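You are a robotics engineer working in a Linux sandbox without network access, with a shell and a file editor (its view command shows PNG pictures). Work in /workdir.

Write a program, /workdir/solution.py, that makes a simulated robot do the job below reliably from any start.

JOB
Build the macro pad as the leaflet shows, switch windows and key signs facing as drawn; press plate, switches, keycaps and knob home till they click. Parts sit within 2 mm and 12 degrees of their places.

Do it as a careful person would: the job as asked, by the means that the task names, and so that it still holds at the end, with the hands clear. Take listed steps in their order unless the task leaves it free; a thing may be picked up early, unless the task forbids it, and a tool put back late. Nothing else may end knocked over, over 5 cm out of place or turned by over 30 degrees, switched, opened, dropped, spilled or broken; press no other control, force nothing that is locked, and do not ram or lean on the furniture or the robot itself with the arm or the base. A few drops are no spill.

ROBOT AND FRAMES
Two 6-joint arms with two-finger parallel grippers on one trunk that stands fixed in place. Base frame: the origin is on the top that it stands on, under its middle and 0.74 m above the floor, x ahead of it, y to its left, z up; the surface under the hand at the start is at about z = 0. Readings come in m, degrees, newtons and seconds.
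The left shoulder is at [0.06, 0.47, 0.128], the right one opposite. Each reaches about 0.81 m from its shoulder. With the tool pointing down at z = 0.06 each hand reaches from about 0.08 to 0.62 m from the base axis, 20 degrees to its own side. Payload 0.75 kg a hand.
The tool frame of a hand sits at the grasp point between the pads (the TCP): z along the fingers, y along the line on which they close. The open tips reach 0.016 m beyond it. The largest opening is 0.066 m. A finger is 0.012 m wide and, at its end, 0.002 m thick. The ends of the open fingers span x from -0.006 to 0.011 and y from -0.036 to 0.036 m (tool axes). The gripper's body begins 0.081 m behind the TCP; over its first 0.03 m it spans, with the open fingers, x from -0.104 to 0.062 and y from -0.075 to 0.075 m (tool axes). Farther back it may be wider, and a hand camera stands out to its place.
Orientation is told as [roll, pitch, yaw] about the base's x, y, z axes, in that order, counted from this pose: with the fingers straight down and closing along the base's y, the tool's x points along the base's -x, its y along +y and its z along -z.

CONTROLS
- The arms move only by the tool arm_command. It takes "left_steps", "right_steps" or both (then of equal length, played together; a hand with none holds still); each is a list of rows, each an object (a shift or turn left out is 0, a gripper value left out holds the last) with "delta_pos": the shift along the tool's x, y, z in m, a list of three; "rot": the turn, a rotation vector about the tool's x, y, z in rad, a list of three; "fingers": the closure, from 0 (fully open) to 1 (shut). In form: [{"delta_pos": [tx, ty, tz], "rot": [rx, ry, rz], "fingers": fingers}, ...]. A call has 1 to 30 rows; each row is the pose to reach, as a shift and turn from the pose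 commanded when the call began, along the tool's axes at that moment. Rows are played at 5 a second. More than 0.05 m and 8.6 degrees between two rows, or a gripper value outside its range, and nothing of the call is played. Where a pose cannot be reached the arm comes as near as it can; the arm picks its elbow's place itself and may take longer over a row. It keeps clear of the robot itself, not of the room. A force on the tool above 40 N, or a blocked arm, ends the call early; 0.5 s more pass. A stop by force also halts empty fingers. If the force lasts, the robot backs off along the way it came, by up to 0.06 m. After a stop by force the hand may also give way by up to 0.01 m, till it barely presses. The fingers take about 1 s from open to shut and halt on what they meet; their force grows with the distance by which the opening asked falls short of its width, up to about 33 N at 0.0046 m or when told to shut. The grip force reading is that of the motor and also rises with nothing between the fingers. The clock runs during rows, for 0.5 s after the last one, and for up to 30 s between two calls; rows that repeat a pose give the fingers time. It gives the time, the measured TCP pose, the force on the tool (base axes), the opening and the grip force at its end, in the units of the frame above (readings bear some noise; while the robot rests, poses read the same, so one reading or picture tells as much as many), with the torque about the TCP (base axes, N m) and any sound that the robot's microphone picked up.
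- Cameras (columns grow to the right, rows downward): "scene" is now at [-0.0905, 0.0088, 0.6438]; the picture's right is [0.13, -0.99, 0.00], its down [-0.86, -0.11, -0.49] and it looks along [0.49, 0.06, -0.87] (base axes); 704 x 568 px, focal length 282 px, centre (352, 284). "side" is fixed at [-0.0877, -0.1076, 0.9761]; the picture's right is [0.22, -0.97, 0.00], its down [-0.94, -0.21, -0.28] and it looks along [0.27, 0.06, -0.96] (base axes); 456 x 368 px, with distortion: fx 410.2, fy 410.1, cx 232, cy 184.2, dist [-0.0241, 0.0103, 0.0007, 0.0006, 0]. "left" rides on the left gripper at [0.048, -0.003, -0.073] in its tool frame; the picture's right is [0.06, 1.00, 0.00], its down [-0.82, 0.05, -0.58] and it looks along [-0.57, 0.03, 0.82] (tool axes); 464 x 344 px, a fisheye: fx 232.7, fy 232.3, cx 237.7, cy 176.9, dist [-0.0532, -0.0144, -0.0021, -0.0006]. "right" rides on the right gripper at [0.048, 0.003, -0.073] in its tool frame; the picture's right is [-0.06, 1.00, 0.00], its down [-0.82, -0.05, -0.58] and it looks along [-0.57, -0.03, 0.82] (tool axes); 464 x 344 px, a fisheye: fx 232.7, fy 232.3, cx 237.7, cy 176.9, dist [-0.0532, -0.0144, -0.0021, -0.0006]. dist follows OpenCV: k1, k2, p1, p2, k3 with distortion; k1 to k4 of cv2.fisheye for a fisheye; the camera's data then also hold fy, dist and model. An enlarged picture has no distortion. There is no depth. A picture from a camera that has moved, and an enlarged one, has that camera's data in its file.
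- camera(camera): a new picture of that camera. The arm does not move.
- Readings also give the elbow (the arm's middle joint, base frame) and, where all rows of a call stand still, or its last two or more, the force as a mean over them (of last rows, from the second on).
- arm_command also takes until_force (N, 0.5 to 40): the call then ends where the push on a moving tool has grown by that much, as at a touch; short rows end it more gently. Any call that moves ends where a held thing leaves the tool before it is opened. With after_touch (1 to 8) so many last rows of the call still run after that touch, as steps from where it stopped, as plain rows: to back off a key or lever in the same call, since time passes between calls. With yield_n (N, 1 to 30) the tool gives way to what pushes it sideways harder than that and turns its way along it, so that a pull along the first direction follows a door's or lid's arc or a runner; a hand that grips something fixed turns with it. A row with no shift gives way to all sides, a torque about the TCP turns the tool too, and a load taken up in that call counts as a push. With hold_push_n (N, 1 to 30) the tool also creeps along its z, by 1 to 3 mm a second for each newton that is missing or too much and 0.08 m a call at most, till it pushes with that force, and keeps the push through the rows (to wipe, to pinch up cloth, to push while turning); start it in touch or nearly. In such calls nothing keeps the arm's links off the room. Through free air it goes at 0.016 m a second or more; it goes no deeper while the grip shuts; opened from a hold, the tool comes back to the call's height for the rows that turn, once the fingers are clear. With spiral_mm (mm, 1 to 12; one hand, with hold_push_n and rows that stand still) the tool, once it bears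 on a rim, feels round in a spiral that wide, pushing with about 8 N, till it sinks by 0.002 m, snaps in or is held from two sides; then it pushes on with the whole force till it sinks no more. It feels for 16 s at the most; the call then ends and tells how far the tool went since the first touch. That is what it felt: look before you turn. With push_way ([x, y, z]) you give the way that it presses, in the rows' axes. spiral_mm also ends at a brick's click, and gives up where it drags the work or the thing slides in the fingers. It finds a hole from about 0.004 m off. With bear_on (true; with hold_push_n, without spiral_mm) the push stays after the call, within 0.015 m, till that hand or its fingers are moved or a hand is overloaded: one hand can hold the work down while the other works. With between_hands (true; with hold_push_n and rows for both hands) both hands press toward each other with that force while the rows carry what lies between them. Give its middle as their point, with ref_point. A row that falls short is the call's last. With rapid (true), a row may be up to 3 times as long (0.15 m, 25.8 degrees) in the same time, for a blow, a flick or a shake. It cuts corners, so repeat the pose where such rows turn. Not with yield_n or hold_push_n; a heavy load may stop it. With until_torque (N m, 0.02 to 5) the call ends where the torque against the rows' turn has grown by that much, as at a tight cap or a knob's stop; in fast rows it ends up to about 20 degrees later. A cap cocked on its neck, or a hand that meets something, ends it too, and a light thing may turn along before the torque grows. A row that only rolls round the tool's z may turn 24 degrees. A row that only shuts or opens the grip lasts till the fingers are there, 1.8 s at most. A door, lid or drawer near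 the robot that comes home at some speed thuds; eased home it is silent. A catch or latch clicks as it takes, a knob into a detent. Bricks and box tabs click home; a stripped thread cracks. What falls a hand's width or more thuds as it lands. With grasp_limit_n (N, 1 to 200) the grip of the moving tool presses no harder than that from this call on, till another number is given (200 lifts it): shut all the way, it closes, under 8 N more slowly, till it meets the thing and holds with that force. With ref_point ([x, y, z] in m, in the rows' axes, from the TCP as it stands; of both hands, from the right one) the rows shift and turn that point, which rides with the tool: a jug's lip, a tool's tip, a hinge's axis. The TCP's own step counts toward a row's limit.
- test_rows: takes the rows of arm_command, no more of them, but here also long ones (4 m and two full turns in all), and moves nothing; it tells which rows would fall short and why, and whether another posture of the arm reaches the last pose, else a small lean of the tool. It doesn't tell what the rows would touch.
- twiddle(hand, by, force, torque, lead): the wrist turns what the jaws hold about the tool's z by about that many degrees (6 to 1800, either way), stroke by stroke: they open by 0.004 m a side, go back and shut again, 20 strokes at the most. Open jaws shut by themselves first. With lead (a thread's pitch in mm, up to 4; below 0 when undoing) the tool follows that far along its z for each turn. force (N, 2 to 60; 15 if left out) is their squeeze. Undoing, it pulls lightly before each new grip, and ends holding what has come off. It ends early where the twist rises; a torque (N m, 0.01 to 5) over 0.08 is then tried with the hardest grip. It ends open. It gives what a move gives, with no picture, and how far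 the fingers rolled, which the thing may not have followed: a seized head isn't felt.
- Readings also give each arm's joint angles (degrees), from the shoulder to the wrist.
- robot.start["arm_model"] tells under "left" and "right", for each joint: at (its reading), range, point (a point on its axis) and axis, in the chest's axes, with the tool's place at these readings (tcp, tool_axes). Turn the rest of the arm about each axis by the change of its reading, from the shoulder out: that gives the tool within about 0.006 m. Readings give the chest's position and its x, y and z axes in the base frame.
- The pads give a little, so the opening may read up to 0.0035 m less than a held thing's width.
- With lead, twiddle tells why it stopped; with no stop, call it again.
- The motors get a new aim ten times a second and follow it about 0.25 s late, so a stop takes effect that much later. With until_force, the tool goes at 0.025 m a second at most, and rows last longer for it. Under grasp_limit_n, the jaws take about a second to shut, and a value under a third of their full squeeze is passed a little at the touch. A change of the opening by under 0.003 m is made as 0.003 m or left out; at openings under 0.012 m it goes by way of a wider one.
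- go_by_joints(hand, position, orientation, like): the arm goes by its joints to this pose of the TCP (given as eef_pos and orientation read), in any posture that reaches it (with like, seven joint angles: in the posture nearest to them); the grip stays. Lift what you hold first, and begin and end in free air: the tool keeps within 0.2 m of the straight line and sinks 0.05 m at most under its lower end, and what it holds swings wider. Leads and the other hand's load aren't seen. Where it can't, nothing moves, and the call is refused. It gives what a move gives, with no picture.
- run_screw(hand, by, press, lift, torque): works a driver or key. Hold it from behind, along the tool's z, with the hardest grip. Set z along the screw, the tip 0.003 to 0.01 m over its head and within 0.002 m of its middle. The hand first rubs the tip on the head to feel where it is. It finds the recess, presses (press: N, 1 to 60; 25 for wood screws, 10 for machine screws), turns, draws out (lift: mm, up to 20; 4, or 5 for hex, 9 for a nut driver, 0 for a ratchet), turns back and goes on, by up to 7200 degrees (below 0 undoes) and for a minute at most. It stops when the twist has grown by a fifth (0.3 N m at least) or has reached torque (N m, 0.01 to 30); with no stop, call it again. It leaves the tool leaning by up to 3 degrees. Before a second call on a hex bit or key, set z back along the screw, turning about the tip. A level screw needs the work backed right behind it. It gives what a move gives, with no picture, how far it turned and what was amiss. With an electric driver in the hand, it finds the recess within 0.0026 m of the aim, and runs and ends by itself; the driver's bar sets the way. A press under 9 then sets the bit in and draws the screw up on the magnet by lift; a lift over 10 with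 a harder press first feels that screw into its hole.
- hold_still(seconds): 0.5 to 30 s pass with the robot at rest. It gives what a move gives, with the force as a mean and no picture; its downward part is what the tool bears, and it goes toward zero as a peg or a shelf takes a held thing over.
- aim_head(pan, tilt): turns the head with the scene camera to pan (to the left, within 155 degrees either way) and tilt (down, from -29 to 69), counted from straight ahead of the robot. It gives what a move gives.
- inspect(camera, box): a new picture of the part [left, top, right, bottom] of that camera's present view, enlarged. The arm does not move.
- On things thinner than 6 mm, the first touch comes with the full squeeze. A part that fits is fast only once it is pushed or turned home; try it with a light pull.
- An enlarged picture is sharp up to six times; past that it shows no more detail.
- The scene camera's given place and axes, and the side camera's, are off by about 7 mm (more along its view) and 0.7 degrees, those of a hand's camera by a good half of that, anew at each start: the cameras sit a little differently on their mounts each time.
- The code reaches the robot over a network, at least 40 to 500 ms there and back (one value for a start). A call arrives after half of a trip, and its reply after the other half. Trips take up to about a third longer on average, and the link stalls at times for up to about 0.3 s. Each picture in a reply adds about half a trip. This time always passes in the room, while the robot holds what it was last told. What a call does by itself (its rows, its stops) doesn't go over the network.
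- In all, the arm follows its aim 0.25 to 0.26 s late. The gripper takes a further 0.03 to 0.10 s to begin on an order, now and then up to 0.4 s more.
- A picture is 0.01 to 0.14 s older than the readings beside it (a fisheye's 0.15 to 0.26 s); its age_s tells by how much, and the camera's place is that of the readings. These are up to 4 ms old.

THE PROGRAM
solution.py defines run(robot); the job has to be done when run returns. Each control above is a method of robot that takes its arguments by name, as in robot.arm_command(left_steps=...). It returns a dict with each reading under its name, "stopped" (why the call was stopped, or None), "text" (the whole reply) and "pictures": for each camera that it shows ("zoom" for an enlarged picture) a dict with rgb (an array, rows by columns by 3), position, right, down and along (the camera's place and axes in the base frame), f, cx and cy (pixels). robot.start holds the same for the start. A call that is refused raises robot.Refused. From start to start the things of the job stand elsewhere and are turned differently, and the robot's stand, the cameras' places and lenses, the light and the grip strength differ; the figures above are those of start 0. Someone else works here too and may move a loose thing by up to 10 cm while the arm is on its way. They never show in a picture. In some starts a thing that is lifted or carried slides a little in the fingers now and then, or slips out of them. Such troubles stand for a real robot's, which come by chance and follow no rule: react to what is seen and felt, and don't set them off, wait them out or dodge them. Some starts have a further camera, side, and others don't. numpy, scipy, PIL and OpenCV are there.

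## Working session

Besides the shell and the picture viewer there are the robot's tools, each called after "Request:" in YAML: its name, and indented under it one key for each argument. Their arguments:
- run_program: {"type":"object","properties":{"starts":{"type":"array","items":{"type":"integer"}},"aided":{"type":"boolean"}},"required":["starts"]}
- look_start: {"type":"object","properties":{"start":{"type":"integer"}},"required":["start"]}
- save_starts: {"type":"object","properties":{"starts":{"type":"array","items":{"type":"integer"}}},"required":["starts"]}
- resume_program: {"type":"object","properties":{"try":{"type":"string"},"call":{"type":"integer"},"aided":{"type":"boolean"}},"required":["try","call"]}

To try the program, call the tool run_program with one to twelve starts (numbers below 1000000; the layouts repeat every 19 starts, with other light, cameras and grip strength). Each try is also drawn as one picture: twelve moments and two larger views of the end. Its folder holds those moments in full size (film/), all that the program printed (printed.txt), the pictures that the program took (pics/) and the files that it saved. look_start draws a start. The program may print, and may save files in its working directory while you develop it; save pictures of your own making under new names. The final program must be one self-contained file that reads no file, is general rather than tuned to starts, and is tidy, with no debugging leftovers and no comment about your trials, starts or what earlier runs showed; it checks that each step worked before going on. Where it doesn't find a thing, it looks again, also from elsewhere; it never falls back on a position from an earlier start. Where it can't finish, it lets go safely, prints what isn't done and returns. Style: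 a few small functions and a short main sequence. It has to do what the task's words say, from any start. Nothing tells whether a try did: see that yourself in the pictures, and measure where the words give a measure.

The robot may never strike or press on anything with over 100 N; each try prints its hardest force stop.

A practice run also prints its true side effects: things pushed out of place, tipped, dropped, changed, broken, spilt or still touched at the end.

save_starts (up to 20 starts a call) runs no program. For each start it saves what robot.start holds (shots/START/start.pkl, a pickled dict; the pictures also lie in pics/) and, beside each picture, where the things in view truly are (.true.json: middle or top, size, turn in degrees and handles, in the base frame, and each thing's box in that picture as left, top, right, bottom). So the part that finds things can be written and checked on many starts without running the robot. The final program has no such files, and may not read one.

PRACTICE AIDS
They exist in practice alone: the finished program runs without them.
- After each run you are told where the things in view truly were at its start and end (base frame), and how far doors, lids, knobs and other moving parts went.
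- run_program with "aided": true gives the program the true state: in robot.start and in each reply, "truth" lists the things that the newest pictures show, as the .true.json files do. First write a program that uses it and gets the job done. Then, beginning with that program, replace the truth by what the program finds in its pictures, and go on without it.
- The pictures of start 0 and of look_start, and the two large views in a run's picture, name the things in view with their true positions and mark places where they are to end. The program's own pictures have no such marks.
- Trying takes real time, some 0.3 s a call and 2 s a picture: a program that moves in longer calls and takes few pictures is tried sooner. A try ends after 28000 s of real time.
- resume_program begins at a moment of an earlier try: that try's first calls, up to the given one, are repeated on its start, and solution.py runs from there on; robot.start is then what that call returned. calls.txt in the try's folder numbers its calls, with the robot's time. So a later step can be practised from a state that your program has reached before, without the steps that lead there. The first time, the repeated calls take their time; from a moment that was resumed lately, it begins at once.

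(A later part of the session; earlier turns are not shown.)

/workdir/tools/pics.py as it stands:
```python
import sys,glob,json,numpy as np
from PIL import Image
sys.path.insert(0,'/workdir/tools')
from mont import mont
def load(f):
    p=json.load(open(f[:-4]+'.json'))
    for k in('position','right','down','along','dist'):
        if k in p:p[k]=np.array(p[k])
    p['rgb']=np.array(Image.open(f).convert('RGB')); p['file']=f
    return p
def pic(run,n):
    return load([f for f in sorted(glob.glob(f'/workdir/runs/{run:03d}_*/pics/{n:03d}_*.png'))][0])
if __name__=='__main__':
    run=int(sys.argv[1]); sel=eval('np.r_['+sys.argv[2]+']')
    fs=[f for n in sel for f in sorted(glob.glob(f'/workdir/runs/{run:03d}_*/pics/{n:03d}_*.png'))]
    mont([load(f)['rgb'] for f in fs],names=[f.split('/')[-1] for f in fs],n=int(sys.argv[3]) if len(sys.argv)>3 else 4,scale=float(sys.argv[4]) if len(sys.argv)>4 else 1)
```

```bash
cd /workdir; cat src/d_parts.py src/e_find.py
```

```text
# ---------------------------------------------------------------- the kit
# Pad frame: origin in the middle of the fitted plate's top face, x to the right, y to the back.

KEYS = dict(zip(["white", "green", "teal", "purple", "red", "orange", "yellow", "pink"], 19.05 * np.array(
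    [(-3.25, -.5), (-2.25, -.5), (-1.25, -.5), (-.25, -.5), (1.25, -.5), (3.25, -.5), (2.25, -.5), (2.25, .5)])))
SHAFT = np.array([9.525, 12])
RIM, MAT, TABLE = 1.5, -19.5, -29.5
ARROW = [[(4.7, 0), (.2, 4), (.2, -4)], [(.3, 1.55), (.3, -1.55), (-4.6, 1.55), (-4.6, -1.55)]]
SIGNS = {
    "white": ("black", 0, [[(0, 4.7), (-4.7, .2), (4.7, .2)], [(-2.9, .3), (2.9, .3), (-2.9, -4.2), (2.9, -4.2)]]),
    "green": ("light", 0, [[(4.3, 0), (-3.2, 4.3), (-3.2, -4.3)]]),
    "teal": ("light", 0, [[(1.8, 0), (-4.5, 4), (-4.5, -4)], [(2.1, 3.9), (2.1, -3.9), (4.2, 3.9), (4.2, -3.9)]]),
    "purple": ("light", 0, [[(-4.4, 1.8), (-4.4, -1.8), (0, 1.8), (0, -1.8)],
                            [(-1.4, 1.8), (-1.4, -1.8), (2.7, 4.7), (2.7, -4.7)]]),
    "red": ("light", 180, ARROW), "orange": ("black", 0, ARROW),
    "yellow": ("black", -90, ARROW), "pink": ("black", 90, ARROW)}


def case_solids():
    shell = np.array(box(169.4, 62.4, MAT, RIM, r=4.4))
    solids = [("black", box(161, 62.2, MAT, MAT + 8.9)), ("brass", box(99.6, 24.4, MAT, MAT + 9.6)),
              ("brass", slab((-70.6, -34), (-32, -30), (MAT + 8, MAT + 15.3)))]
    for s in (-1, 1):
        solids += [("rim", np.maximum(shell, [78.3, -99, -99]) * [s, 1, 1]),
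                   ("black", slab((78.25 * s, 79 * s), (-25.4, 25.4), (MAT, RIM - .05)))]
        for t in (-1, 1):
            solids += [("rim", slab((15 * s, 78.3 * s), (25.4 * t, 31.2 * t), (MAT, RIM))),
                       ("black", slab((15.05 * s, 78.3 * s), (25.35 * t, 26 * t), (MAT, RIM - .05)))]
    return solids


def mat_solids():
    solids = [("mat", slab((-290, 290), (-100, 131.5), (TABLE, MAT)))]
    for s in (-1, 1):
        solids += [("wood", slab((-78.7, 78.7), (32.3 * s, 38.3 * s), (MAT, MAT + 6))),
                   ("wood", slab((85.7 * s, 91.7 * s), (-24.4, 24.4), (MAT, MAT + 6))),
                   ("wood", slab(45 * s + np.array([-198, -192]), (-48.5, -17.5), (MAT, MAT + 6.5))),
                   ("black", slab((117, 270.5), 22 * s + np.array([76.5, 87.5]), (MAT, MAT + 6)))]
    return solids


def leaflet_solids():
    return placed([("light", slab((-212, 212), (0, 302), (-4, 0))), ("black", slab((8, 195), (12, 78), (-1, .1))),
                   ("brass", slab((17, 186), (20, 71), (-1, .2)))], turn(60 * X))


def board_solids():
    holes = [("black", disc(size, -1, .02, at=key + at, n=8)) for key in KEYS.values()
             for size, at in ((4, (0, 0)), (2.4, (-3.81, 2.54)), (2.4, (2.54, 5.08)))]
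    return holes + faced("board", box(148, 42, -1.6, 0, r=1.3)) + faced("light", np.add(box(12, 12, 0, 3), [*SHAFT, 0])) + [
        ("steel", disc(6, 0, 19.4, at=SHAFT)), ("black", np.add(box(10.3, 10.3, 0, 1), [-47, 10, 0]))]


def plate_solids():
    h, (x, y) = 7.15, KEYS["pink"]
    bars = np.sort([-78, 78, *(key[0] + side for key in list(KEYS.values())[:7] for side in (-h, h))])
    pieces = [((-78, 78), ys) for ys in ((-25, -y - h), (h - y, y - h), (y + h, 25))]
    pieces += [(xs, (y - h, y + h)) for xs in ((-78, x - h), (x + h, 78))]
    pieces += [(xs, (-y - h, h - y)) for xs in bars.reshape(-1, 2)]
    return sum((faced("brass", slab(xs, ys, (-1.5, 0))) for xs, ys in pieces), [("black", disc(9, -1, .02, at=SHAFT))])


def switch_solids(colour):
    return [("black", box(15.6, 15.6, 0, .95, r=.5)),
            ("black", box(13.65, 13.65, 0, -3.1, r=.5) + box(12.13, 12.13, -5.07, r=.5)),
            ("black", disc(3.75, -5, -7.2, n=8) + disc(2.2, -8.07, n=8)),
            ("black", slab((-3.15, 3.15), (-3.58, -7.33), (1, 3.64)) + slab((-3.15, 3.15), (-3.58, -5.7), [6.17])),
            (colour + " top", box(14.65, 14.65, .95, r=.7) + box(14.1, 14.1, 3.64, r=.7) + box(11.08, 11.08, 6.07, r=.7)),
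            (colour + " stem", box(7, 5.47, 6, 6.37)), (colour + " stem", box(4, 1.2, 6, 10.3)),
            (colour + " stem", box(1.2, 4, 6, 10.3)),
            *(("brass", np.array(box(1.5, .4, -5, -8)) + pin) for pin in ((-3.81, 2.54, 0), (2.54, 5.08, 0)))]


def cap_solids(colour):
    ink, heading, shapes = SIGNS[colour]
    sign = [(ink, [(x, y, z) for x, y in shape for z in (10, 10.82)]) for shape in shapes]
    return placed(sign, turn(Z * heading)) + [
        (colour, box(18, 18, 0, r=.9) + box(17.66, 17.66, 2.88, r=.94) + box(14.3, 14.3, 10.78, r=1.2)),
        (colour.replace("white", "light"), box(13.3, 13.3, 10, 10.8, r=1.2)),
        (colour + " shade", box(15.6, 15.6, -.02, 1)), (colour, disc(5.6, -.04, 1))]


def knob_solids():
    return [("steel shade", disc(17, 0, 14, n=24)), ("steel", disc(16, 13, 14.6, n=24)), ("black", disc(6.4, -.02, 1))]


SWITCHES = ["red switch", "blue switch"]
MODELS = {"board": Model(board_solids(), 1), "plate": Model(plate_solids(), 1), "knob": Model(knob_solids()),
          **{name: Model(switch_solids(name.split()[0])) for name in SWITCHES},
          **{colour + " cap": Model(cap_solids(colour)) for colour in KEYS}}
FLAT = {"plate": ((1, 0, -1), 35, cv2.subtract), "board": ((1, 0, 0), 11, cv2.absdiff)}
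SMALL = [name for name in MODELS if name not in FLAT]
JIG, LEAFLET = Model(case_solids() + mat_solids(), 2), Model(leaflet_solids(), 6)
GROUND = Model(mat_solids() + [("none", box(2000, 2000, TABLE - 99, TABLE))], 99)
STAND = Model([("black", disc(116, 0, 10)), ("black", box(84, 84, 0, 40) + disc(60, 500, at=(-130, 0)))]
              + [("black", disc(236, 0, 20, at=(60, y))) for y in (-470, 470)], 99)

# ---------------------------------------------------------------- recognising loose parts

GRID = np.stack(np.meshgrid(*[1.5 * (np.arange(26) - 12.5)] * 2, [0]), -1)[:, :, 0]


@dataclass(eq=False)
class Part:
    name: str
    pose: np.ndarray
    score: float
    model = property(lambda self: MODELS[self.name])
    thing = property(lambda self: (self.model, self.pose))
    middle = property(lambda self: carry(self.pose, self.model.middle))


def patterns(patches):
    """Band-passed brightness and colour of square patches, for every small shift, as unit vectors."""
    patches = np.asarray(patches, "f4")
    bands = gaussian_filter(patches, (0, .6, .6, 0)) - gaussian_filter(patches, (0, 3, 3, 0))
    windows = np.lib.stride_tricks.sliding_window_view(bands, (20, 20), (1, 2))
    return unit(windows.reshape(len(patches), 7, 7, -1))


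def drawing(model, axes):
    """The model as seen along the z of these axes."""
    points = carry(shift(model.middle) @ axes, GRID.reshape(-1, 3) - 30 * Z)
    points = np.vstack([points + axes[:3, :2] @ d for d in ((.2, .55), (-.55, .2), (-.2, -.55), (.55, -.2))])
    return TINT[model.cast(points, np.tile(axes[:3, 2], (len(points), 1)))[1]].reshape(4, *GRID.shape).mean(0)


@lru_cache(None)
def gallery(name, n=200):
    z, around = np.linspace(-1, 1, 2 * n + 1)[1::2], np.arange(n) * np.pi * (3 - 5 ** .5)
    axes = [swing(Z, (r * np.cos(a), r * np.sin(a), h)) for h, r, a in zip(z, np.sqrt(1 - z * z), around)]
    return axes, patterns([drawing(MODELS[name], a) for a in axes])[:, 3, 3].copy()


def patches(view, frames):
    uv = np.vstack([view.pixels(carry(T, GRID)) for T in frames])
    return patterns(view.sample(uv, .75 * view.f / view.depth(frames[0][:3, 3])).reshape(-1, *GRID.shape))


def matched(view, name, guess, others=()):
    """The small part fitted from this guess, scored by its outline and its likeness."""
    model = MODELS[name]
    T, score = view.fit(model, guess, others, slack=(8, 15))
    sight = view.facing(carry(T, model.middle))
    drawn = patterns([drawing(model, frame((inv(T) @ sight)[:3, :3]))])
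    return Part(name, T, score * (drawn[0, 3, 3] @ patches(view, [sight])[0, 3, 3]))


def recognise(view, point, names=SMALL, others=(), tries=6):
    """The small part that best explains the picture round a point."""
    frames = [view.facing(point) @ turn(Z * roll) for roll in range(0, 360, 15)]
    seen, guesses, distinct = patches(view, frames).reshape(24 * 49, -1), [], []
    for name in names:
        axes, drawn = gallery(name)
        match = (drawn @ seen.T).reshape(-1, 49)
        for k in np.argsort(-match.max(1))[:60]:
            v, u = divmod(match[k].argmax(), 7)
            centre = frames[k % 24] @ shift(1.5 * u - 4.5, 1.5 * v - 4.5, 0)
            guesses.append(Part(name, centre @ inv(shift(MODELS[name].middle) @ axes[k // 24]), match[k].max()))
    for guess in sorted(guesses, key=lambda part: -part.score):
        first = 2 if guess.name == "knob" else 0
        if len(distinct) < tries and not any(other.name == guess.name and (
                other.pose * guess.pose)[:3, first:3].sum(0).min() > .85 for other in distinct):
            distinct.append(guess)
    return best(matched(view, guess.name, guess.pose, others) for guess in distinct)


def best(parts):
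    return max(parts, key=lambda part: part.score, default=None)


def drop(model, T, things):
    """How far the model can sink till it rests on the things."""
    above = carry(T, model.corners) + 40 * Z
    down = np.tile(-Z, (len(above), 1))
    return min(other.cast(carry(inv(P), above), down @ P[:3, :3])[0].min() for other, P in things) - 40


def rested(view, part, things):
    """The part slid along the line of sight till it lies on the things."""
    sight = part.middle - view.pose[:3, 3]
    for _ in range(3):
        part.pose = shift(-sight / sight[2] * drop(*part.thing, things)) @ part.pose
    return part


class Plan:
    """A picture laid out on a level plane, one cell to the mm."""

    def __init__(self, view, xs, ys, height=MAT):
        self.view, self.points = view, np.stack(np.meshgrid(np.arange(*xs), np.arange(*ys), [height]), -1)[:, :, 0]
        self.uv = view.pixels(self.points)
        self.colour = view.sample(self.uv, view.f / view.depth(self.points.mean((0, 1))))
        self.free = ((self.uv > 0) & (self.uv < view.size)).all(2)

    def hide(self, things):
        """Leave out the cells that show these things; a part on a dark rack still counts."""
        label = self.view.trace(things, self.uv[::2, ::2].reshape(-1, 2))[1].reshape(self.uv[::2, ::2].shape[:2])
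        hidden = cv2.erode(cv2.dilate((label > 1).astype("u1"), np.ones((11, 11))), np.ones((7, 7)))
        self.free &= cv2.resize(hidden, self.free.shape[::-1]) == 0

    def flat_part(self, name):
        """The board or the plate, found by the pattern of its eight key holes."""
        weights, size, contrast = FLAT[name]
        shade = (100 + 150 * self.colour @ np.linalg.solve(OPPONENT, weights)).astype("u1")
        holes = contrast(cv2.medianBlur(shade, size), shade).clip(5, 30) - 5.
        holes = cv2.GaussianBlur(holes * self.free, (0, 0), 2.5)
        holes, (h, w), found = np.pad(np.sqrt(holes), 90), holes.shape, []
        for yaw, stretch in product(range(0, 360, 3), np.arange(.88, 1.13, .04)):
            cells = (np.add(list(KEYS.values()), [[(0, 2)], [(9.5, 2)]]) * [stretch, 1]) @ turn(-yaw * Z)[:2, :2]
            on, between = (sum(holes[v:v + h:2, u:u + w:2] for u, v in row) for row in (cells + 90.5).astype(int))
            k = np.unravel_index((on - between).argmax(), on.shape)
            found.append((on[k] - between[k], yaw, self.points[::2, ::2][k]))
        _, yaw, point = max(found, key=lambda triple: triple[0])
        guesses = [shift(point) @ turn(Z * (yaw + c)) @ turn((a, b, 0))
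                   for a in (-10, 0, 10) for b in (-12, -6, 0, 6, 12) for c in range(-6, 7, 2)]
        return Part(name, *self.view.seek(MODELS[name], guesses, 6, keep=6, reaches=(3, 2, 1.5, 1, 1), slack=(8, 8)))

    def spots(self):
        """Points where something of a small part's size stands out from its surroundings."""
        levels = (128 + 120 * (self.colour - [1, 0, 0])).clip(0, 255).astype("u1")
        odd = np.minimum(length(cv2.absdiff(levels, cv2.medianBlur(levels, 45))) / 12, 1) * self.free
        lines = np.maximum(*(cv2.morphologyEx(odd, cv2.MORPH_OPEN, np.ones(k)) for k in ((1, 61), (61, 1))))
        odd = cv2.GaussianBlur(cv2.morphologyEx(odd - lines, cv2.MORPH_OPEN, np.ones((3, 3))), (0, 0), 4)
        return self.points[(odd == cv2.dilate(odd, np.ones((13, 13)))) & (odd > .25)]
```

```bash
cd /workdir; cat src/f_arm.py src/g_bench.py
```

```text
# ---------------------------------------------------------------- the arms

LINKS = [(Z, (0, 0, 0)), (Y, (60, 0, 300)), (Y, (0, 0, 300)), (Z, (0, 0, 0)), (Y, (0, 0, 0)), (Z, (0, 0, 200))]
LOWEST, HIGHEST = np.array([(-170, -100, 14, -170, 10, -172), (170, 67, 174, 170, 124, 172)])
DOWN, TIP = turn(180 * Y), shift(3, 0, 16.5)
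LOOK, HIGH = 40, 55
SAG, PLAY = np.array([(0, -1, -.3, 0, 0, 0), (.15, .7, .35, .2, .2, .2)])
DRIFT, NOISE = np.diag([0, 0, 0, .05, .05, .2, .8, .8, .6]) ** 2, np.diag([.2, .2, .5, .8, .5, .2]) ** 2


class Trouble(Exception):
    """A step did not work out."""


def tool_pose(q):
    """The tool as seen from the shoulder."""
    T = np.eye(4)
    for a, (axis, link) in zip(q, LINKS):
        T = T @ turn(a * axis) @ shift(link)
    return T


def posture(T):
    """Joint angles for a tool pose; not a number when it is out of reach."""
    x, y, z = T[:3, 3] - 200 * T[:3, 2]
    upper, far, slant = np.hypot(60, 300), length([x, y, z]), np.arctan2(np.hypot(x, y), z)
    if far > upper + 300:
        return np.full(6, np.nan)
    swivel = np.arctan2(y, x)
    shoulder = slant - np.arccos((far ** 2 + 60 ** 2) / (2 * upper * far)) - np.arctan2(60, 300)
    forearm = slant + np.arccos((far ** 2 - 60 ** 2) / (600 * far))
    W = Rotation.from_euler("ZY", (swivel, forearm)).as_matrix().T @ T[:3, :3]
    return np.degrees([swivel, shoulder, forearm - shoulder,
                       np.arctan2(W[1, 2], W[0, 2]), np.arccos(W[2, 2].clip(-1, 1)), np.arctan2(W[2, 1], -W[2, 0])])


@lru_cache(None)
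def fingers(opening, step=1):
    """Both fingers in the tip frame: the tool's axes, midway between the fingertips."""
    blade = slab((-5.07, 5.07), (0, 1.64), [0]) + slab((-31.7, 19.7), (7.4, 40.2), [-80])
    knuckle = slab((0, 23), (10, 34), (-57, -80))
    return Model([("black", np.add(corners, [0, opening / 2, 0]) * [1, side, 1])
                  for corners in (blade, knuckle) for side in (-1, 1)], step)


@lru_cache(None)
def hand_points(opening):
    """Points on the fingers and, with a margin, on the gripper's body, camera and wrist."""
    body = [slab((-112, 64), (-80, 80), (-93, -135)), slab((25, 75), (-30, 30), (-74, -125)), disc(90, -130, -270, n=8)]
    points = fingers(opening, 2.5).points
    return np.vstack([points[points[:, 2] > -36], Model([("black", b) for b in body], 30).points, *body])


def back(T, distance):
    return T @ shift(0, 0, -distance)


def raised(T):
    return shift(Z * max(0, HIGH - T[2, 3])) @ T


class Arm:
    """One arm with its camera. Poses are those of the tip frame in the pad frame."""

    def __init__(self, robot, hand):
        self.robot, self.hand, self.reply, self.base = robot, hand, robot.start, np.eye(4)
        self.shoulder = shift(1000 * np.add(robot.start["chest position"], robot.start["arm_model"][hand]["point"][1]))
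        self.lens = robot.start["pictures"][hand]
        self.eye = inv(self.shoulder @ tool_pose(self.q) @ TIP) @ camera_pose(self.lens)
        self.errors, self.doubt = np.zeros(9), np.diag([1.5, 1, 1, 3, 3, 4, 10, 10, 4]) ** 2
        self.aim, self.sag, self.held = self.q, SAG.copy(), None

    tip = property(lambda self: self.tip_at(self.errors))
    opening = property(lambda self: 1000 * self.reply[self.hand + "_gripper_width"])
    force = property(lambda self: np.array(self.reply[self.hand + "_ft_force"]))

    @property
    def q(self):
        turned = frame(Rotation.from_euler("xyz", self.reply[self.hand + "_orientation"], degrees=True).as_matrix())
        return posture(inv(self.shoulder) @ shift(1000 * np.array(self.reply[self.hand + "_eef_pos"])) @ turned @ DOWN)

    def tip_at(self, errors):
        return shift(errors[6:]) @ self.base @ self.shoulder @ tool_pose(self.q + errors[:6]) @ TIP

    def joints(self, goal):
        return posture(inv(shift(self.errors[6:]) @ self.base @ self.shoulder) @ goal @ inv(TIP)) - self.errors[:6]

    def leeway(self, goal):
        """Degrees to the nearest joint limit; negative where the goal is out of reach."""
        q = self.joints(goal)
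        return np.nan_to_num(np.minimum(q - LOWEST, HIGHEST - q), nan=-99).min()

    def learn(self, seen, point):
        """Take in the pose at which the pad appears, as joint offsets and a shift of the base."""
        def near(T):
            return twist(shift(-point) @ T @ shift(point))
        H = np.array([near(self.tip_at(self.errors + e) @ inv(self.tip)) for e in np.eye(9)]).T
        self.doubt = self.doubt + DRIFT
        gain = self.doubt @ H.T @ np.linalg.inv(H @ self.doubt @ H.T + NOISE)
        self.errors, self.doubt = self.errors + gain @ near(inv(seen)), self.doubt - gain @ H @ self.doubt

    def look(self, point, width):
        """An enlarged picture of about that many mm round a point."""
        camera, lens = self.tip @ self.eye, self.lens
        ray = carry(inv(camera), point)
        off = np.radians(angle(ray, Z))
        off *= np.polyval([*lens["dist"][::-1], 1], off ** 2)
        half = np.clip(lens["f"] * width / 2 / length(ray), 39, 165)
        centre = np.clip(off * lens["f"] * unit(ray[:2]) + [lens["cx"], lens["cy"]], half + 1,
                         np.array(lens["rgb"].shape[1::-1]) - half - 1)
        reply = self.robot.inspect(camera=self.hand, box=np.r_[centre - half, centre + half].tolist())
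        note(self, reply, camera)  #D
        return View(reply["pictures"]["zoom"], camera)

    def own(self):
        """The fingers and what they hold, as things."""
        return [(fingers(round(self.opening)), self.tip)] + ([(self.held.model, self.tip @ self.held.pose)] if self.held else [])

    def find_fingers(self):
        """Correct the camera's place on the hand by the look of the open fingers."""
        view = self.look(self.tip[:3, 3], 90)
        seen, score = view.seek(fingers(round(self.opening, 1)), [self.tip], 10, reaches=(6, 4, 2, 1, .5), slack=(5, .01))
        if score < .6:
            raise Trouble("the fingers are not seen")
        self.eye = inv(seen) @ view.pose

    def send(self, q):
        """Go by the joints to these angles."""
        T = self.shoulder @ tool_pose(q)
        like = np.insert(q * ([-1, 1, 1, -1, 1, -1] if self.hand == "left" else 1), 2, 0)
        self.aim, self.reply = q, self.robot.go_by_joints(
            hand=self.hand, position=(T[:3, 3] / 1000).tolist(), like=like.tolist(),
            orientation=Rotation.from_matrix((T @ DOWN)[:3, :3]).as_euler("xyz", degrees=True).tolist())

    def aim_for(self, goal):
        """Joint aims that make up for the friction on the way to the goal."""
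        q = self.joints(goal)
        if np.isnan(q).any():
            raise Trouble("out of reach")
        way = np.sign(q - self.q) * (np.abs(q - self.q) > .03)
        return np.where(way, q + self.sag + way * PLAY, self.aim), way

    def miss(self, goal):
        """How far the tip is from a pose, where height and turns count for less."""
        return length(twist(inv(goal) @ self.tip) * [1, 1, .4, .3, .3, .3])

    def move(self, goal):
        """Go to a pose through free air."""
        aim, way = self.aim_for(goal)
        self.send(aim)
        self.sag = (self.sag + .4 * np.abs(way) * (aim - self.q - way * PLAY - self.sag)).clip(SAG - .6, SAG + .6)

    def settle(self, goal, within):
        """Come down to a pose, again and again till the tip is within about so many mm of it."""
        for count in range(12):
            self.move(back(goal, 4))
            self.move(goal)
            if self.miss(goal) < within + .04 * count:
                break
        print('      settled', count + 1, twist(inv(goal) @ self.tip))  #D

    def clear(self, T):
        """The pose lifted and drawn away from the leaflet and the trunk, where the hand can turn freely."""
        return shift(0, np.clip(T[1, 3], self.base[1, 3] + 150, 60) - T[1, 3], 0) @ raised(T)

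    def travel(self, goal):
        """Up, across and down."""
        if self.miss(goal) > 15:
            for T in (raised(self.tip), self.clear(self.tip), self.clear(goal), raised(goal)):
                if self.miss(T) > 8 and self.leeway(T) > 0:
                    self.move(T)
        self.move(goal)

    def can(self, goal):
        return min(self.leeway(T) for T in (goal, back(goal, LOOK), self.clear(back(goal, LOOK)))) > 0

    def rows(self, rows, **options):
        self.reply = self.robot.arm_command(**{self.hand + "_steps": rows}, **options)

    def reach(self, goal, force):
        """Go straight on to a pose, or till the hand meets that force."""
        aim, _ = self.aim_for(goal)
        step = twist(inv(tool_pose(self.aim)) @ tool_pose(aim))
        self.rows([{"delta_pos": (v[:3] / 1000).tolist(), "rot": np.radians(v[3:]).tolist()}
                   for v in np.linspace(0, step, 3 + int(length(step) / 6))[1:]], until_force=force)
        self.aim = self.q + self.sag if self.reply["stopped"] else aim

    def push(self, force, rows=10, **options):
        """Press straight down; tells whether something clicked."""
        self.rows([{}] * rows, hold_push_n=force, push_way=(-self.tip[2, :3]).tolist(), **options)
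        self.aim = self.q + self.sag
        return "heard: snap" in self.reply["text"]

    def grip(self, opening, squeeze=200):
        self.rows([{"fingers": float(1 - min(opening / 66, 1))}] * 2, grasp_limit_n=squeeze)

# ---------------------------------------------------------------- the job

ORIGIN = np.eye(4)
STEPS = [("board", shift(0, 0, -5.5)), ("plate", ORIGIN),
         *((SWITCHES[i // 4], shift(*key, 0)) for i, key in enumerate(KEYS.values())),
         *((colour + " cap", shift(*key, 6.5)) for colour, key in KEYS.items()), ("knob", shift(*SHAFT, 3))]
# Where each kind of part is gripped, how wide it is there, from which sides, and how high over its seat it first touches.
Kind = namedtuple("Kind", "centre width yaws entry")
KINDS = {"board": Kind((*SHAFT, 10), 6, (0, 180), 9), "plate": Kind((0, 0, -2.3), 50, (0, 180), 16),
         "switch": Kind((0, 0, 1.2), 15.6, range(0, 360, 90), 8), "cap": Kind((0, 0, 2.3), 18, range(0, 360, 90), 5),
         "knob": Kind((0, 0, 6), 17, range(0, 360, 30), 12)}


def kind(name):
    return KINDS[name.split()[-1]]


def hand_at(point, yaw=0, lean=0):
    return shift(point) @ turn(Z * yaw) @ turn(Y * lean) @ DOWN


@lru_cache(None)
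def grips(name):
    """Tip frames, counted from the part, that close on two of its opposite faces."""
    return [back(hand_at(kind(name).centre, yaw, lean), -1 - 2 * abs(np.sin(np.radians(lean))))
            for yaw in kind(name).yaws for lean in (range(-180, 180, 6) if name in SMALL else [0])]


def leaning(T):
    return angle(T[:3, 2], -Z)


def clearance(poses, opening, things):
    """The least distance between the hand, in any of these poses, and the things."""
    points = np.vstack([carry(T, hand_points(round(opening))) for T in poses])
    return min((model.distance(carry(inv(P), points), 6).min() for model, P in things), default=6)


class Bench:
    """The robot and all that it knows of the table, in the pad frame."""

    def __init__(self, robot):
        self.robot, self.arms = robot, [Arm(robot, "left"), Arm(robot, "right")]
        self.built, self.loose, self.fixed = [], [], []
        self.pad = JIG
        for arm in self.arms:
            self.park(arm)
            arm.find_fingers()
        robot.aim_head(pan=0, tilt=60)
        view = self.overview()
        jig, score = view.seek(JIG, [shift(240, 50, -TABLE) @ turn(-90 * Z)], 150, reaches=(12, 6, 3, 2, 1.5))
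        self.head = inv(jig) @ view.pose
        base = inv(shift(*jig[:2, 3], -TABLE) @ swing(jig[:3, 2], Z) @ frame(jig[:3, :3]))
        for arm in self.arms:
            arm.base = base
        whole = View(robot.camera(camera="scene")["pictures"]["scene"], self.head)
        guesses = [shift(x, 205, TABLE + 3) @ turn(Z * a) for x in (-60, 40, 140) for a in range(-12, 13, 4)]
        leaflet, _ = whole.seek(LEAFLET, guesses, 70, reaches=(20, 10, 6, 5), slack=(50, 50, 1, 1, 1, 10))
        self.fixed = [(GROUND, ORIGIN), (LEAFLET, leaflet), (STAND, base)]
        view.pose = self.head
        self.survey(view)

    def park(self, arm):
        goal = arm.base @ arm.shoulder @ hand_at((240, 0, 100))
        if length(twist(inv(goal) @ arm.tip)) > 30:
            arm.move(raised(arm.tip))
            arm.move(goal)

    def overview(self):
        """One sharp picture of the table, put together from enlarged ones."""
        tiles = [self.robot.inspect(camera="scene", box=[u, v, u + 141, v + 114])["pictures"]["zoom"]
                 for v in (196, 306) for u in (148, 282, 416)]
        centres = np.array([(tile["cx"], tile["cy"]) for tile in tiles])
        offsets = centres.max(0) - centres
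        rgb = np.zeros((*(offsets.max(0)[::-1] + tiles[0]["rgb"].shape[:2]).astype(int), 3), "u1")
        for tile, offset in zip(tiles, offsets):
            cv2.warpAffine(tile["rgb"], np.c_[np.eye(2), offset], rgb.shape[1::-1], rgb, borderMode=cv2.BORDER_TRANSPARENT)
        return View(dict(tiles[0], rgb=rgb), camera_pose(tiles[0]))

    def survey(self, view=None):
        """Find all loose parts anew with the head's camera."""
        if view is None:
            for arm in self.arms:
                self.park(arm)
            view = self.overview()
            view.pose = self.head
        plan, self.loose = Plan(view, (-400, 450), (-330, 260)), []
        plan.hide(self.fixed + [(self.pad, ORIGIN)])
        for name in list(FLAT)[:max(0, 2 - len(self.built))]:
            self.loose.append(plan.flat_part(name))
            plan.hide([self.loose[-1].thing])
        for part in sorted((recognise(view, spot + 5 * Z) for spot in plan.spots()), key=lambda part: -part.score):
            rested(view, part, self.fixed[:1])
            if part.score > .3 and all(length(part.middle - other.middle) > 11 for other in self.loose):
                self.loose.append(part)

    def choose_grip(self, part, seat):
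        """The cheapest (cost, arm, grip, whether the part can go straight to its seat)."""
        fixed, opening, options = self.fixed + [(self.pad, ORIGIN)], kind(part.name).width + 8, []
        near = [other.thing for other in self.loose if other is not part and length(other.middle - part.middle) < 110]
        for grip in grips(part.name):
            T = part.pose @ grip
            arms = [arm for arm in self.arms if leaning(T) < 44 and arm.can(T)]
            path = [back(T, d) for d in (0, 12, LOOK)]
            if not arms or (room := clearance(path, opening, fixed)) < .5:
                continue
            room = min(room, clearance(path, opening, near))
            fits = leaning(grip) < 15 and clearance([seat @ grip], opening - 5, fixed) > .3
            for arm in arms:
                direct = fits and arm.can(seat @ grip)
                cost = 100 * (not direct) + leaning(grip) + .3 * leaning(T) + 25 * max(0, 2 - room)
                options.append((cost + 2 * max(0, 10 - arm.leeway(T)), arm, grip, direct))
        return min(options, key=lambda option: option[0], default=(np.inf, None, None, False))

    def calibrate(self, arm):
        """Look at the empty case from several sides, to learn the arm's errors."""
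        dice = np.random.default_rng(0)
        for yaw, lean in ((0, 25), (55, 25), (-55, 25), (0, 0), (90, 0), (180, 0)):
            T = turn(Z * 180 * (arm.hand == "left")) @ hand_at((25, 0, 80), yaw, lean)
            if arm.leeway(T) > 0:
                arm.move(T)
                guesses = [arm.tip @ inv(arm.tip_at(e)) for e in dice.multivariate_normal(arm.errors, arm.doubt, 30)]
                view, spread = arm.look(0 * Z, 200), np.mean([length(T[:3, 3]) for T in guesses])
                guesses = [shift(view.pose[:3, 2] * (T[:3, 3] @ view.pose[:3, 2])) @ frame(T[:3, :3]) for T in guesses]
                seen, score = view.seek(JIG, guesses, 8 + 1.3 * spread, arm.own(), 6, reaches=(5, 4, 3, 2, 1, .6))
                show(view, 'jig %.2f' % score, (JIG, seen, arm.own()))  #D
                print('    jig', twist(seen), '%.2f' % score)  #D
                if score > .55:
                    arm.learn(seen, 0 * Z)
        self.park(arm)

    def locate(self, arm, point, width=130):
        """Look at the pad, and learn from it where the hand is."""
        view = arm.look(point, width)
        seen, score = view.seek(self.pad, [ORIGIN], 4, arm.own(), reaches=(1.5, 1, .6, .4), slack=(1, 1, .5, .05, .05, .5))
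        show(view, 'pad %.2f' % score, (self.pad, seen, arm.own()))  #D
        print('    pad', twist(seen), '%.2f' % score)  #D
        if score > .4:
            arm.learn(seen, point)

    def refit(self, arm, part, width, others):
        view = arm.look(part.middle, width)
        T, score = view.seek(part.model, [part.pose], 5, others, slack=(8, 15))
        show(view, part.name + ' %.2f' % score, (part.model, T, others))  #D
        print('    refit', part.name, twist(inv(part.pose) @ T), '%.2f' % score)  #D
        return Part(part.name, T, score)

    def pick(self, part, seat):
        cost, arm, grip, direct = self.choose_grip(part, seat)
        print('pick', part.name, twist(part.pose), cost, arm.hand, twist(grip), direct)  #D
        size = 2 * length(part.model.corners - part.model.middle).max()
        for other in self.arms:
            if other is not arm:
                self.park(other)
        arm.grip(66)
        for _ in range(3):
            arm.travel(back(part.pose @ grip, LOOK))
            view = arm.look(part.middle, size + 50)
            if part.name in FLAT:
                part.pose, part.score = view.seek(part.model, [part.pose @ turn(Z * a) for a in (-4, 0, 4)], 15, arm.own(), reaches=(4, 3, 2, 1, .6))
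            else:
                found = recognise(view, part.middle, others=arm.own())
                print('    found', found.name, twist(inv(part.pose) @ found.pose), found.score)  #D
                part.pose, part.score = found.pose, found.score
            show(view, 'first %.2f' % part.score, (*part.thing, arm.own()))  #D
            cost, arm, grip, direct = self.choose_grip(part, seat)
            if arm.miss(back(part.pose @ grip, LOOK)) < 15:
                break
        arm.move(back(part.pose @ grip, 18))
        part.pose = self.refit(arm, part, min(size + 15, 130), arm.own()).pose
        arm.grip(kind(part.name).width + 8)
        arm.settle(back(part.pose @ grip, 10), 1)
        arm.reach(back(part.pose @ grip, 2.5), 10)
        arm.move(part.pose @ grip)
        said(arm, 'down'); print('    miss', twist(inv(part.pose @ grip) @ arm.tip))  #D
        arm.grip(0)
        said(arm, 'grip')  #D
        arm.held = Part(part.name, inv(arm.tip) @ part.pose, 1)
        self.loose.remove(part)
        arm.move(shift(30 * Z) @ arm.tip)
        said(arm, 'lifted')  #D
        self.in_hand(arm)
        return arm

    def in_hand(self, arm):
        held = Part(arm.held.name, arm.tip @ arm.held.pose, 1)
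        arm.held.pose = inv(arm.tip) @ self.refit(arm, held, 130 if held.name in FLAT else 36, arm.own()[:1]).pose
        print('    held', twist(inv(arm.held.pose) @ DOWN))  #D

    def hover(self, arm, seat, offset=(0, 0, 0)):
        entry = kind(arm.held.name).entry
        goal = lambda height: shift(Z * height + offset) @ seat @ inv(arm.held.pose)
        arm.travel(goal(entry + 22))
        arm.move(goal(entry + 8))
        self.in_hand(arm)
        self.locate(arm, seat[:3, 3], 110 if arm.held.name in SMALL else 160)
        arm.settle(goal(entry + 2), .5)
        return goal

    def add(self, name, seat):
        self.built.append((name, seat))
        self.pad = Model(self.pad.solids + placed(MODELS[name].solids, seat), 1.2)
```

```bash
cd /workdir; cat tools/tail.py tools/vs.py tools/dev.py; echo ------; cat /tmp/e.py; echo -----; cat /tmp/s.py
```

```text
# ================= development tail
import pickle, time, os, glob
np.set_printoptions(precision=2,suppress=True,linewidth=170)
import builtins
def print(*a,**k):
    with open('log.txt','a') as f: builtins.print(*a,file=f)
    if a and isinstance(a[0],str) and a[0].startswith(('Not done','Done')): builtins.print(*a)
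NOTES={}; CALLS=[0]
class Counted:
    def __init__(s,robot): s.r=robot; s.start=robot.start; s.Refused=robot.Refused
    def __getattr__(s,k):
        f=getattr(s.r,k)
        def g(**kw): CALLS[0]+=1; return f(**kw)
        return g
def draw(view,things,s=1):
    im=cv2.resize((255*np.clip(view.soft@np.linalg.inv(OPPONENT),0,1)**1.6).astype('u1'),None,fx=s,fy=s,interpolation=cv2.INTER_CUBIC)
    for (m,t,oth),col in zip(things,[(0,255,0),(255,0,255),(0,255,255),(255,255,0)]*19):
        Q,n,c=view.outline(m,t,oth); uv=view.pixels(carry(t,Q))
        for u in uv:
            u=np.round((u+.5)*s-.5).astype(int); im[max(u[1],0):u[1]+1,max(u[0],0):u[0]+2]=col
    return im
def show(view,label,*things):
    im=draw(view,[(t[0],t[1],t[2] if len(t)>2 else ()) for t in things]); cv2.putText(im,f'{CALLS[0]} {label}',(3,14),0,.5,(255,255,0),1)
    n=CALLS[0]; k=len(glob.glob(f'v{n:04d}*.jpg'))
    cv2.imwrite(f'v{n:04d}_{k}.jpg',im[...,::-1],[1,90])
def note(A,reply,camera):
    NOTES[CALLS[0]]=dict(hand=A.hand,pose=camera,tip=A.tip,opening=A.opening,held=A.held and (A.held.name,A.held.pose),truth=reply.get('truth'))
    pickle.dump(NOTES,open('notes.pkl','wb'))
def said(A,label=''):
    t=A.reply['text']; print('   ',CALLS[0],label,'tip',twist(A.tip@DOWN),'F',A.force,'w %.1f'%A.opening,'t %.0f'%A.reply['time_s'],(A.reply['stopped'] or '')[:90],'|',[l[:200] for l in t.split('\n') if not l.startswith(('left_','right_','time_s','chest','head','stopped')) and 'joints allow' not in l])
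def truth(B,what):
    r=B.robot.camera(camera='scene'); print('    truth',[(t['name'],t['centre'],t['yaw'],t['tilt'],t['foot_top_z']) for t in r.get('truth',[]) if what in t['name']])
def where(A,seat): print('    part off',twist(inv(seat)@A.tip@A.held.pose))
def checkpoint(B):
    d={k:v for k,v in B.__dict__.items() if k not in('robot','arms','loose','fixed','pad')}
    d['_arms']=[{k:v for k,v in A.__dict__.items() if k not in('robot','held')}|{'held':A.held and A.held.__dict__} for A in B.arms]
    for a in d['_arms']: a['reply']={k:v for k,v in a['reply'].items() if k!='pictures'}; a['lens']=dict(a['lens'],rgb=np.zeros((344,464,0)))
    d['_loose']=[p.__dict__ for p in B.loose]; d['_fixed']=[t[1] for t in B.fixed]; d['_n']=CALLS[0]
    pickle.dump(d,open(f'state{CALLS[0]:04d}.pkl','wb')); print('== checkpoint',CALLS[0],'built',len(B.built),'cpu %.0f'%time.process_time())
def restore(robot,run,n):
    d=pickle.load(open(glob.glob(f'/workdir/runs/{run}*/state{n:04d}.pkl')[0],'rb')); B=Bench.__new__(Bench); B.robot=robot; CALLS[0]=d.pop('_n'); B.arms=[]
    for a in d.pop('_arms'):
        A=Arm.__new__(Arm); A.__dict__.update(a); A.robot=robot; A.held=A.held and Part(**A.held); B.arms.append(A)
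    B.loose=[Part(**p) for p in d.pop('_loose')]; B.fixed=list(zip((GROUND,LEAFLET,STAND),d.pop('_fixed')))
    built=d.pop('built'); B.__dict__.update(d); B.built=[]; B.pad=JIG
    for name,seat in built: B.add(name,seat)
    return B
import sys,glob,numpy as np,cv2
sys.path.insert(0,'/workdir/tools')
from mont import mont
d=glob.glob('/workdir/runs/%03d_start%s*'%(int(sys.argv[1]),sys.argv[2]))[0]
fs=sorted(glob.glob(d+'/v*.jpg'))
if len(sys.argv)>3 and sys.argv[3]!='all':
    sel=set(eval('np.r_['+sys.argv[3]+']')); fs=[f for f in fs if int(f.split('/')[-1][1:5]) in sel]
ims=[cv2.imread(f) for f in fs]; ims=[i[...,::-1] for i in ims if i is not None]
ims=[cv2.resize(i,(464,464*i.shape[0]//i.shape[1]),interpolation=cv2.INTER_AREA) if i.shape[1]>464 and len(ims)>1 else i for i in ims]
mont(ims,n=int(sys.argv[4]) if len(sys.argv)>4 else 4,scale=float(sys.argv[5]) if len(sys.argv)>5 else 1)
import sys,pickle,time,glob; sys.path.insert(0,'/workdir/tools')
for f in sorted(glob.glob('/workdir/src/*.py')): exec(compile(open(f).read(),f,'exec'))
from pics import pic, load, mont
from PIL import Image
np.set_printoptions(precision=2,suppress=True,linewidth=170)
def draw(view,model,T,others=(),s=2,crop=230,more=()):
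    im=cv2.resize((255*np.clip(view.soft@np.linalg.inv(OPPONENT),0,1)**1.4).astype('u1'),None,fx=s,fy=s,interpolation=cv2.INTER_CUBIC)
    for m,t,col in [*[(m,t,(255,0,255)) for m,t in more],(model,T,(0,255,0))]:
        Q,n,c=view.outline(m,t,[o for o in others if o[0] is not m]); uv=view.pixels(carry(t,Q))
        for u in uv:
            u=np.round((u+.5)*s-.5).astype(int); im[max(u[1],0):u[1]+2,max(u[0],0):u[0]+2]=col
    if crop:
        c=np.clip((view.pixels(carry(T,model.middle))*s).astype(int),0,(view.size*s).astype(int)); r=crop
        im=cv2.copyMakeBorder(im,r,r,r,r,0)[c[1]:c[1]+2*r,c[0]:c[0]+2*r]
    return im
def tune(build,par,data,free,deltas=(.3,.15,.07),**kw):
    """data: list of [view,key,T,others]"""
    def score(p,keep=False):
        tot=0; Ms={}
        for i,d in enumerate(data):
            if d[1] not in Ms: Ms[d[1]]=build(d[1],p)
            T,q=d[0].fit(Ms[d[1]],d[2],d[3] if len(d)>3 else (),reaches=(.5,),**kw); tot+=q
            if keep:d[2]=T
        return tot/len(data)
    for dl in deltas:
        score(par,True); best=score(par)
        for k in free:
            for s in(1,-1):
                moved=False
                for _ in range(5):
                    p=dict(par); p[k]=round(p[k]+s*dl,2); q=score(p)
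                    if q>best+1e-4: best=q; par.update(p); moved=True
                    else: break
                if moved: break
        print(dl,round(best,3),{k:par[k] for k in free},flush=True)
    score(par,True)
from sv import survey as _sv
def bench(n):
    """mosaic view in the pad frame, truth in the pad frame, log"""
    p,t,L=_sv(n); v=View(p,inv(pickle.load(open('/workdir/tools/J.pkl','rb'))[n]))
    c=np.array([x for x in t if 'plate' in x['name']][0]['centre'])*1000-[60,195,0]
    pad=shift(c[0],c[1],29.5)@turn(-90*Z)
    for x in t: x['p']=carry(inv(pad),1000*np.array(x['centre']))
    return v,t,L,pad
@lru_cache(None)
def _shots(d):
    calls=[int(l.split()[0]) for l in open(d+'/calls.txt') if l.split()[3] in('inspect','camera')]
    fs=sorted((f for f in glob.glob(d+'/pics/*.png') if not f.split('/')[-1].startswith('000_')),key=lambda f:int(f.split('/')[-1].split('_')[0]))
    return dict(zip(calls[::-1],fs[::-1]))
def shot(d,n): return load(_shots(d)[n])
------
def run(robot):
    B=restore(Counted(robot),'021',210); A=B.arms[0]
    global recognise
    old=recognise
    def recognise(view,point,names=SMALL,others=()):
        if want!='knob': return old(view,point,[want],others)
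        return Part('knob',*view.seek(MODELS['knob'],[shift(point[0],point[1],MAT)],25,others,slack=(8,8,.3,.1,.1,.1)))
    want='knob'
    A.travel(hand_at((-40,75,35),180)); v=A.look(np.array([-40,75,-12]),120)
    k=recognise(v,np.array([-35,70,0]),others=A.own()); show(v,'knob %.2f'%k.score,k.thing); B.loose.append(k); k.score=1
    for name,seat in (STEPS[-1],('orange cap',STEPS[10][1])):
        want=name
        part=best(p for p in B.loose if p.name==name)
        A=B.pick(part,seat); checkpoint(B)
        goal=B.hover(A,seat); where(A,seat); said(A); checkpoint(B)
        A.reach(goal(-4),4); where(A,seat); said(A,'reach')
        B.in_hand(A); where(A,seat)
        for f in (5,8,11,15,20,25):
            c=A.push(f); where(A,seat); said(A,'press %d'%f)
            if c: break
        B.in_hand(A); where(A,seat); T=A.tip@A.held.pose
        A.grip(kind(name).width+4); said(A,'open'); A.held=None; A.move(shift(25*Z)@A.tip); A.grip(66)
        B.locate(A,seat[:3,3],110)
        p=B.refit(A,Part(name,T,1),40,A.own()+[(B.pad,ORIGIN)]); print('seated at',twist(p.pose))
        B.add(name,seat); checkpoint(B)
-----
exec(open('tools/dev.py').read())
F={**pickle.load(open('/tmp/flat19.pkl','rb')),**pickle.load(open('/tmp/flat29.pkl','rb'))}; I=np.eye(4); OUT={}
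for n in map(int,sys.argv[1:]):
    v,t,L,pad=bench(n); t0=time.time(); P=Plan(v,(-400,450),(-310,260)); big=[(JIG,I),(LEAFLET,F[n][0]),(STAND,inv(pad))]+[(MODELS[a],T) for a,T,_ in F[n][1]]
    P.hide(big); S,odd=P.spots()
    R=sorted((rested(v,recognise(v,s+5*Z),[(GROUND,I)]) for s in S),key=lambda p:-p.score); K=[]
    for r in R:
        if all(length(r.middle-k.middle)>11 for k in K): K.append(r)
    out=[]; used=set()
    for x in t[2:]:
        name=x['name'].replace('pad ','').replace('keycap','cap'); d=[length(k.middle-x['p']) for k in K]; i=np.argmin(d); k=K[i]; used.add(i) if d[i]<12 else 0
        tl=angle(k.pose[:3,2],Z)
        if d[i]>3 or k.name!=name or abs(tl-x['tilt'])>12 or k.score<.45: out.append(f"[{name} t{x['tilt']}: {k.name} d{d[i]:.0f} t{tl:.0f} s{k.score:.2f}]")
    print(n,len(S),'%.0fs'%(time.time()-t0),*out,'\n     rest:',*[f'{k.name} {k.score:.2f};' for i,k in enumerate(K) if i not in used][:7],flush=True)
    OUT[n]=[(k.name,k.pose,k.score) for k in K]
pickle.dump(OUT,open(f'/tmp/small{sys.argv[1]}.pkl','wb'))
```

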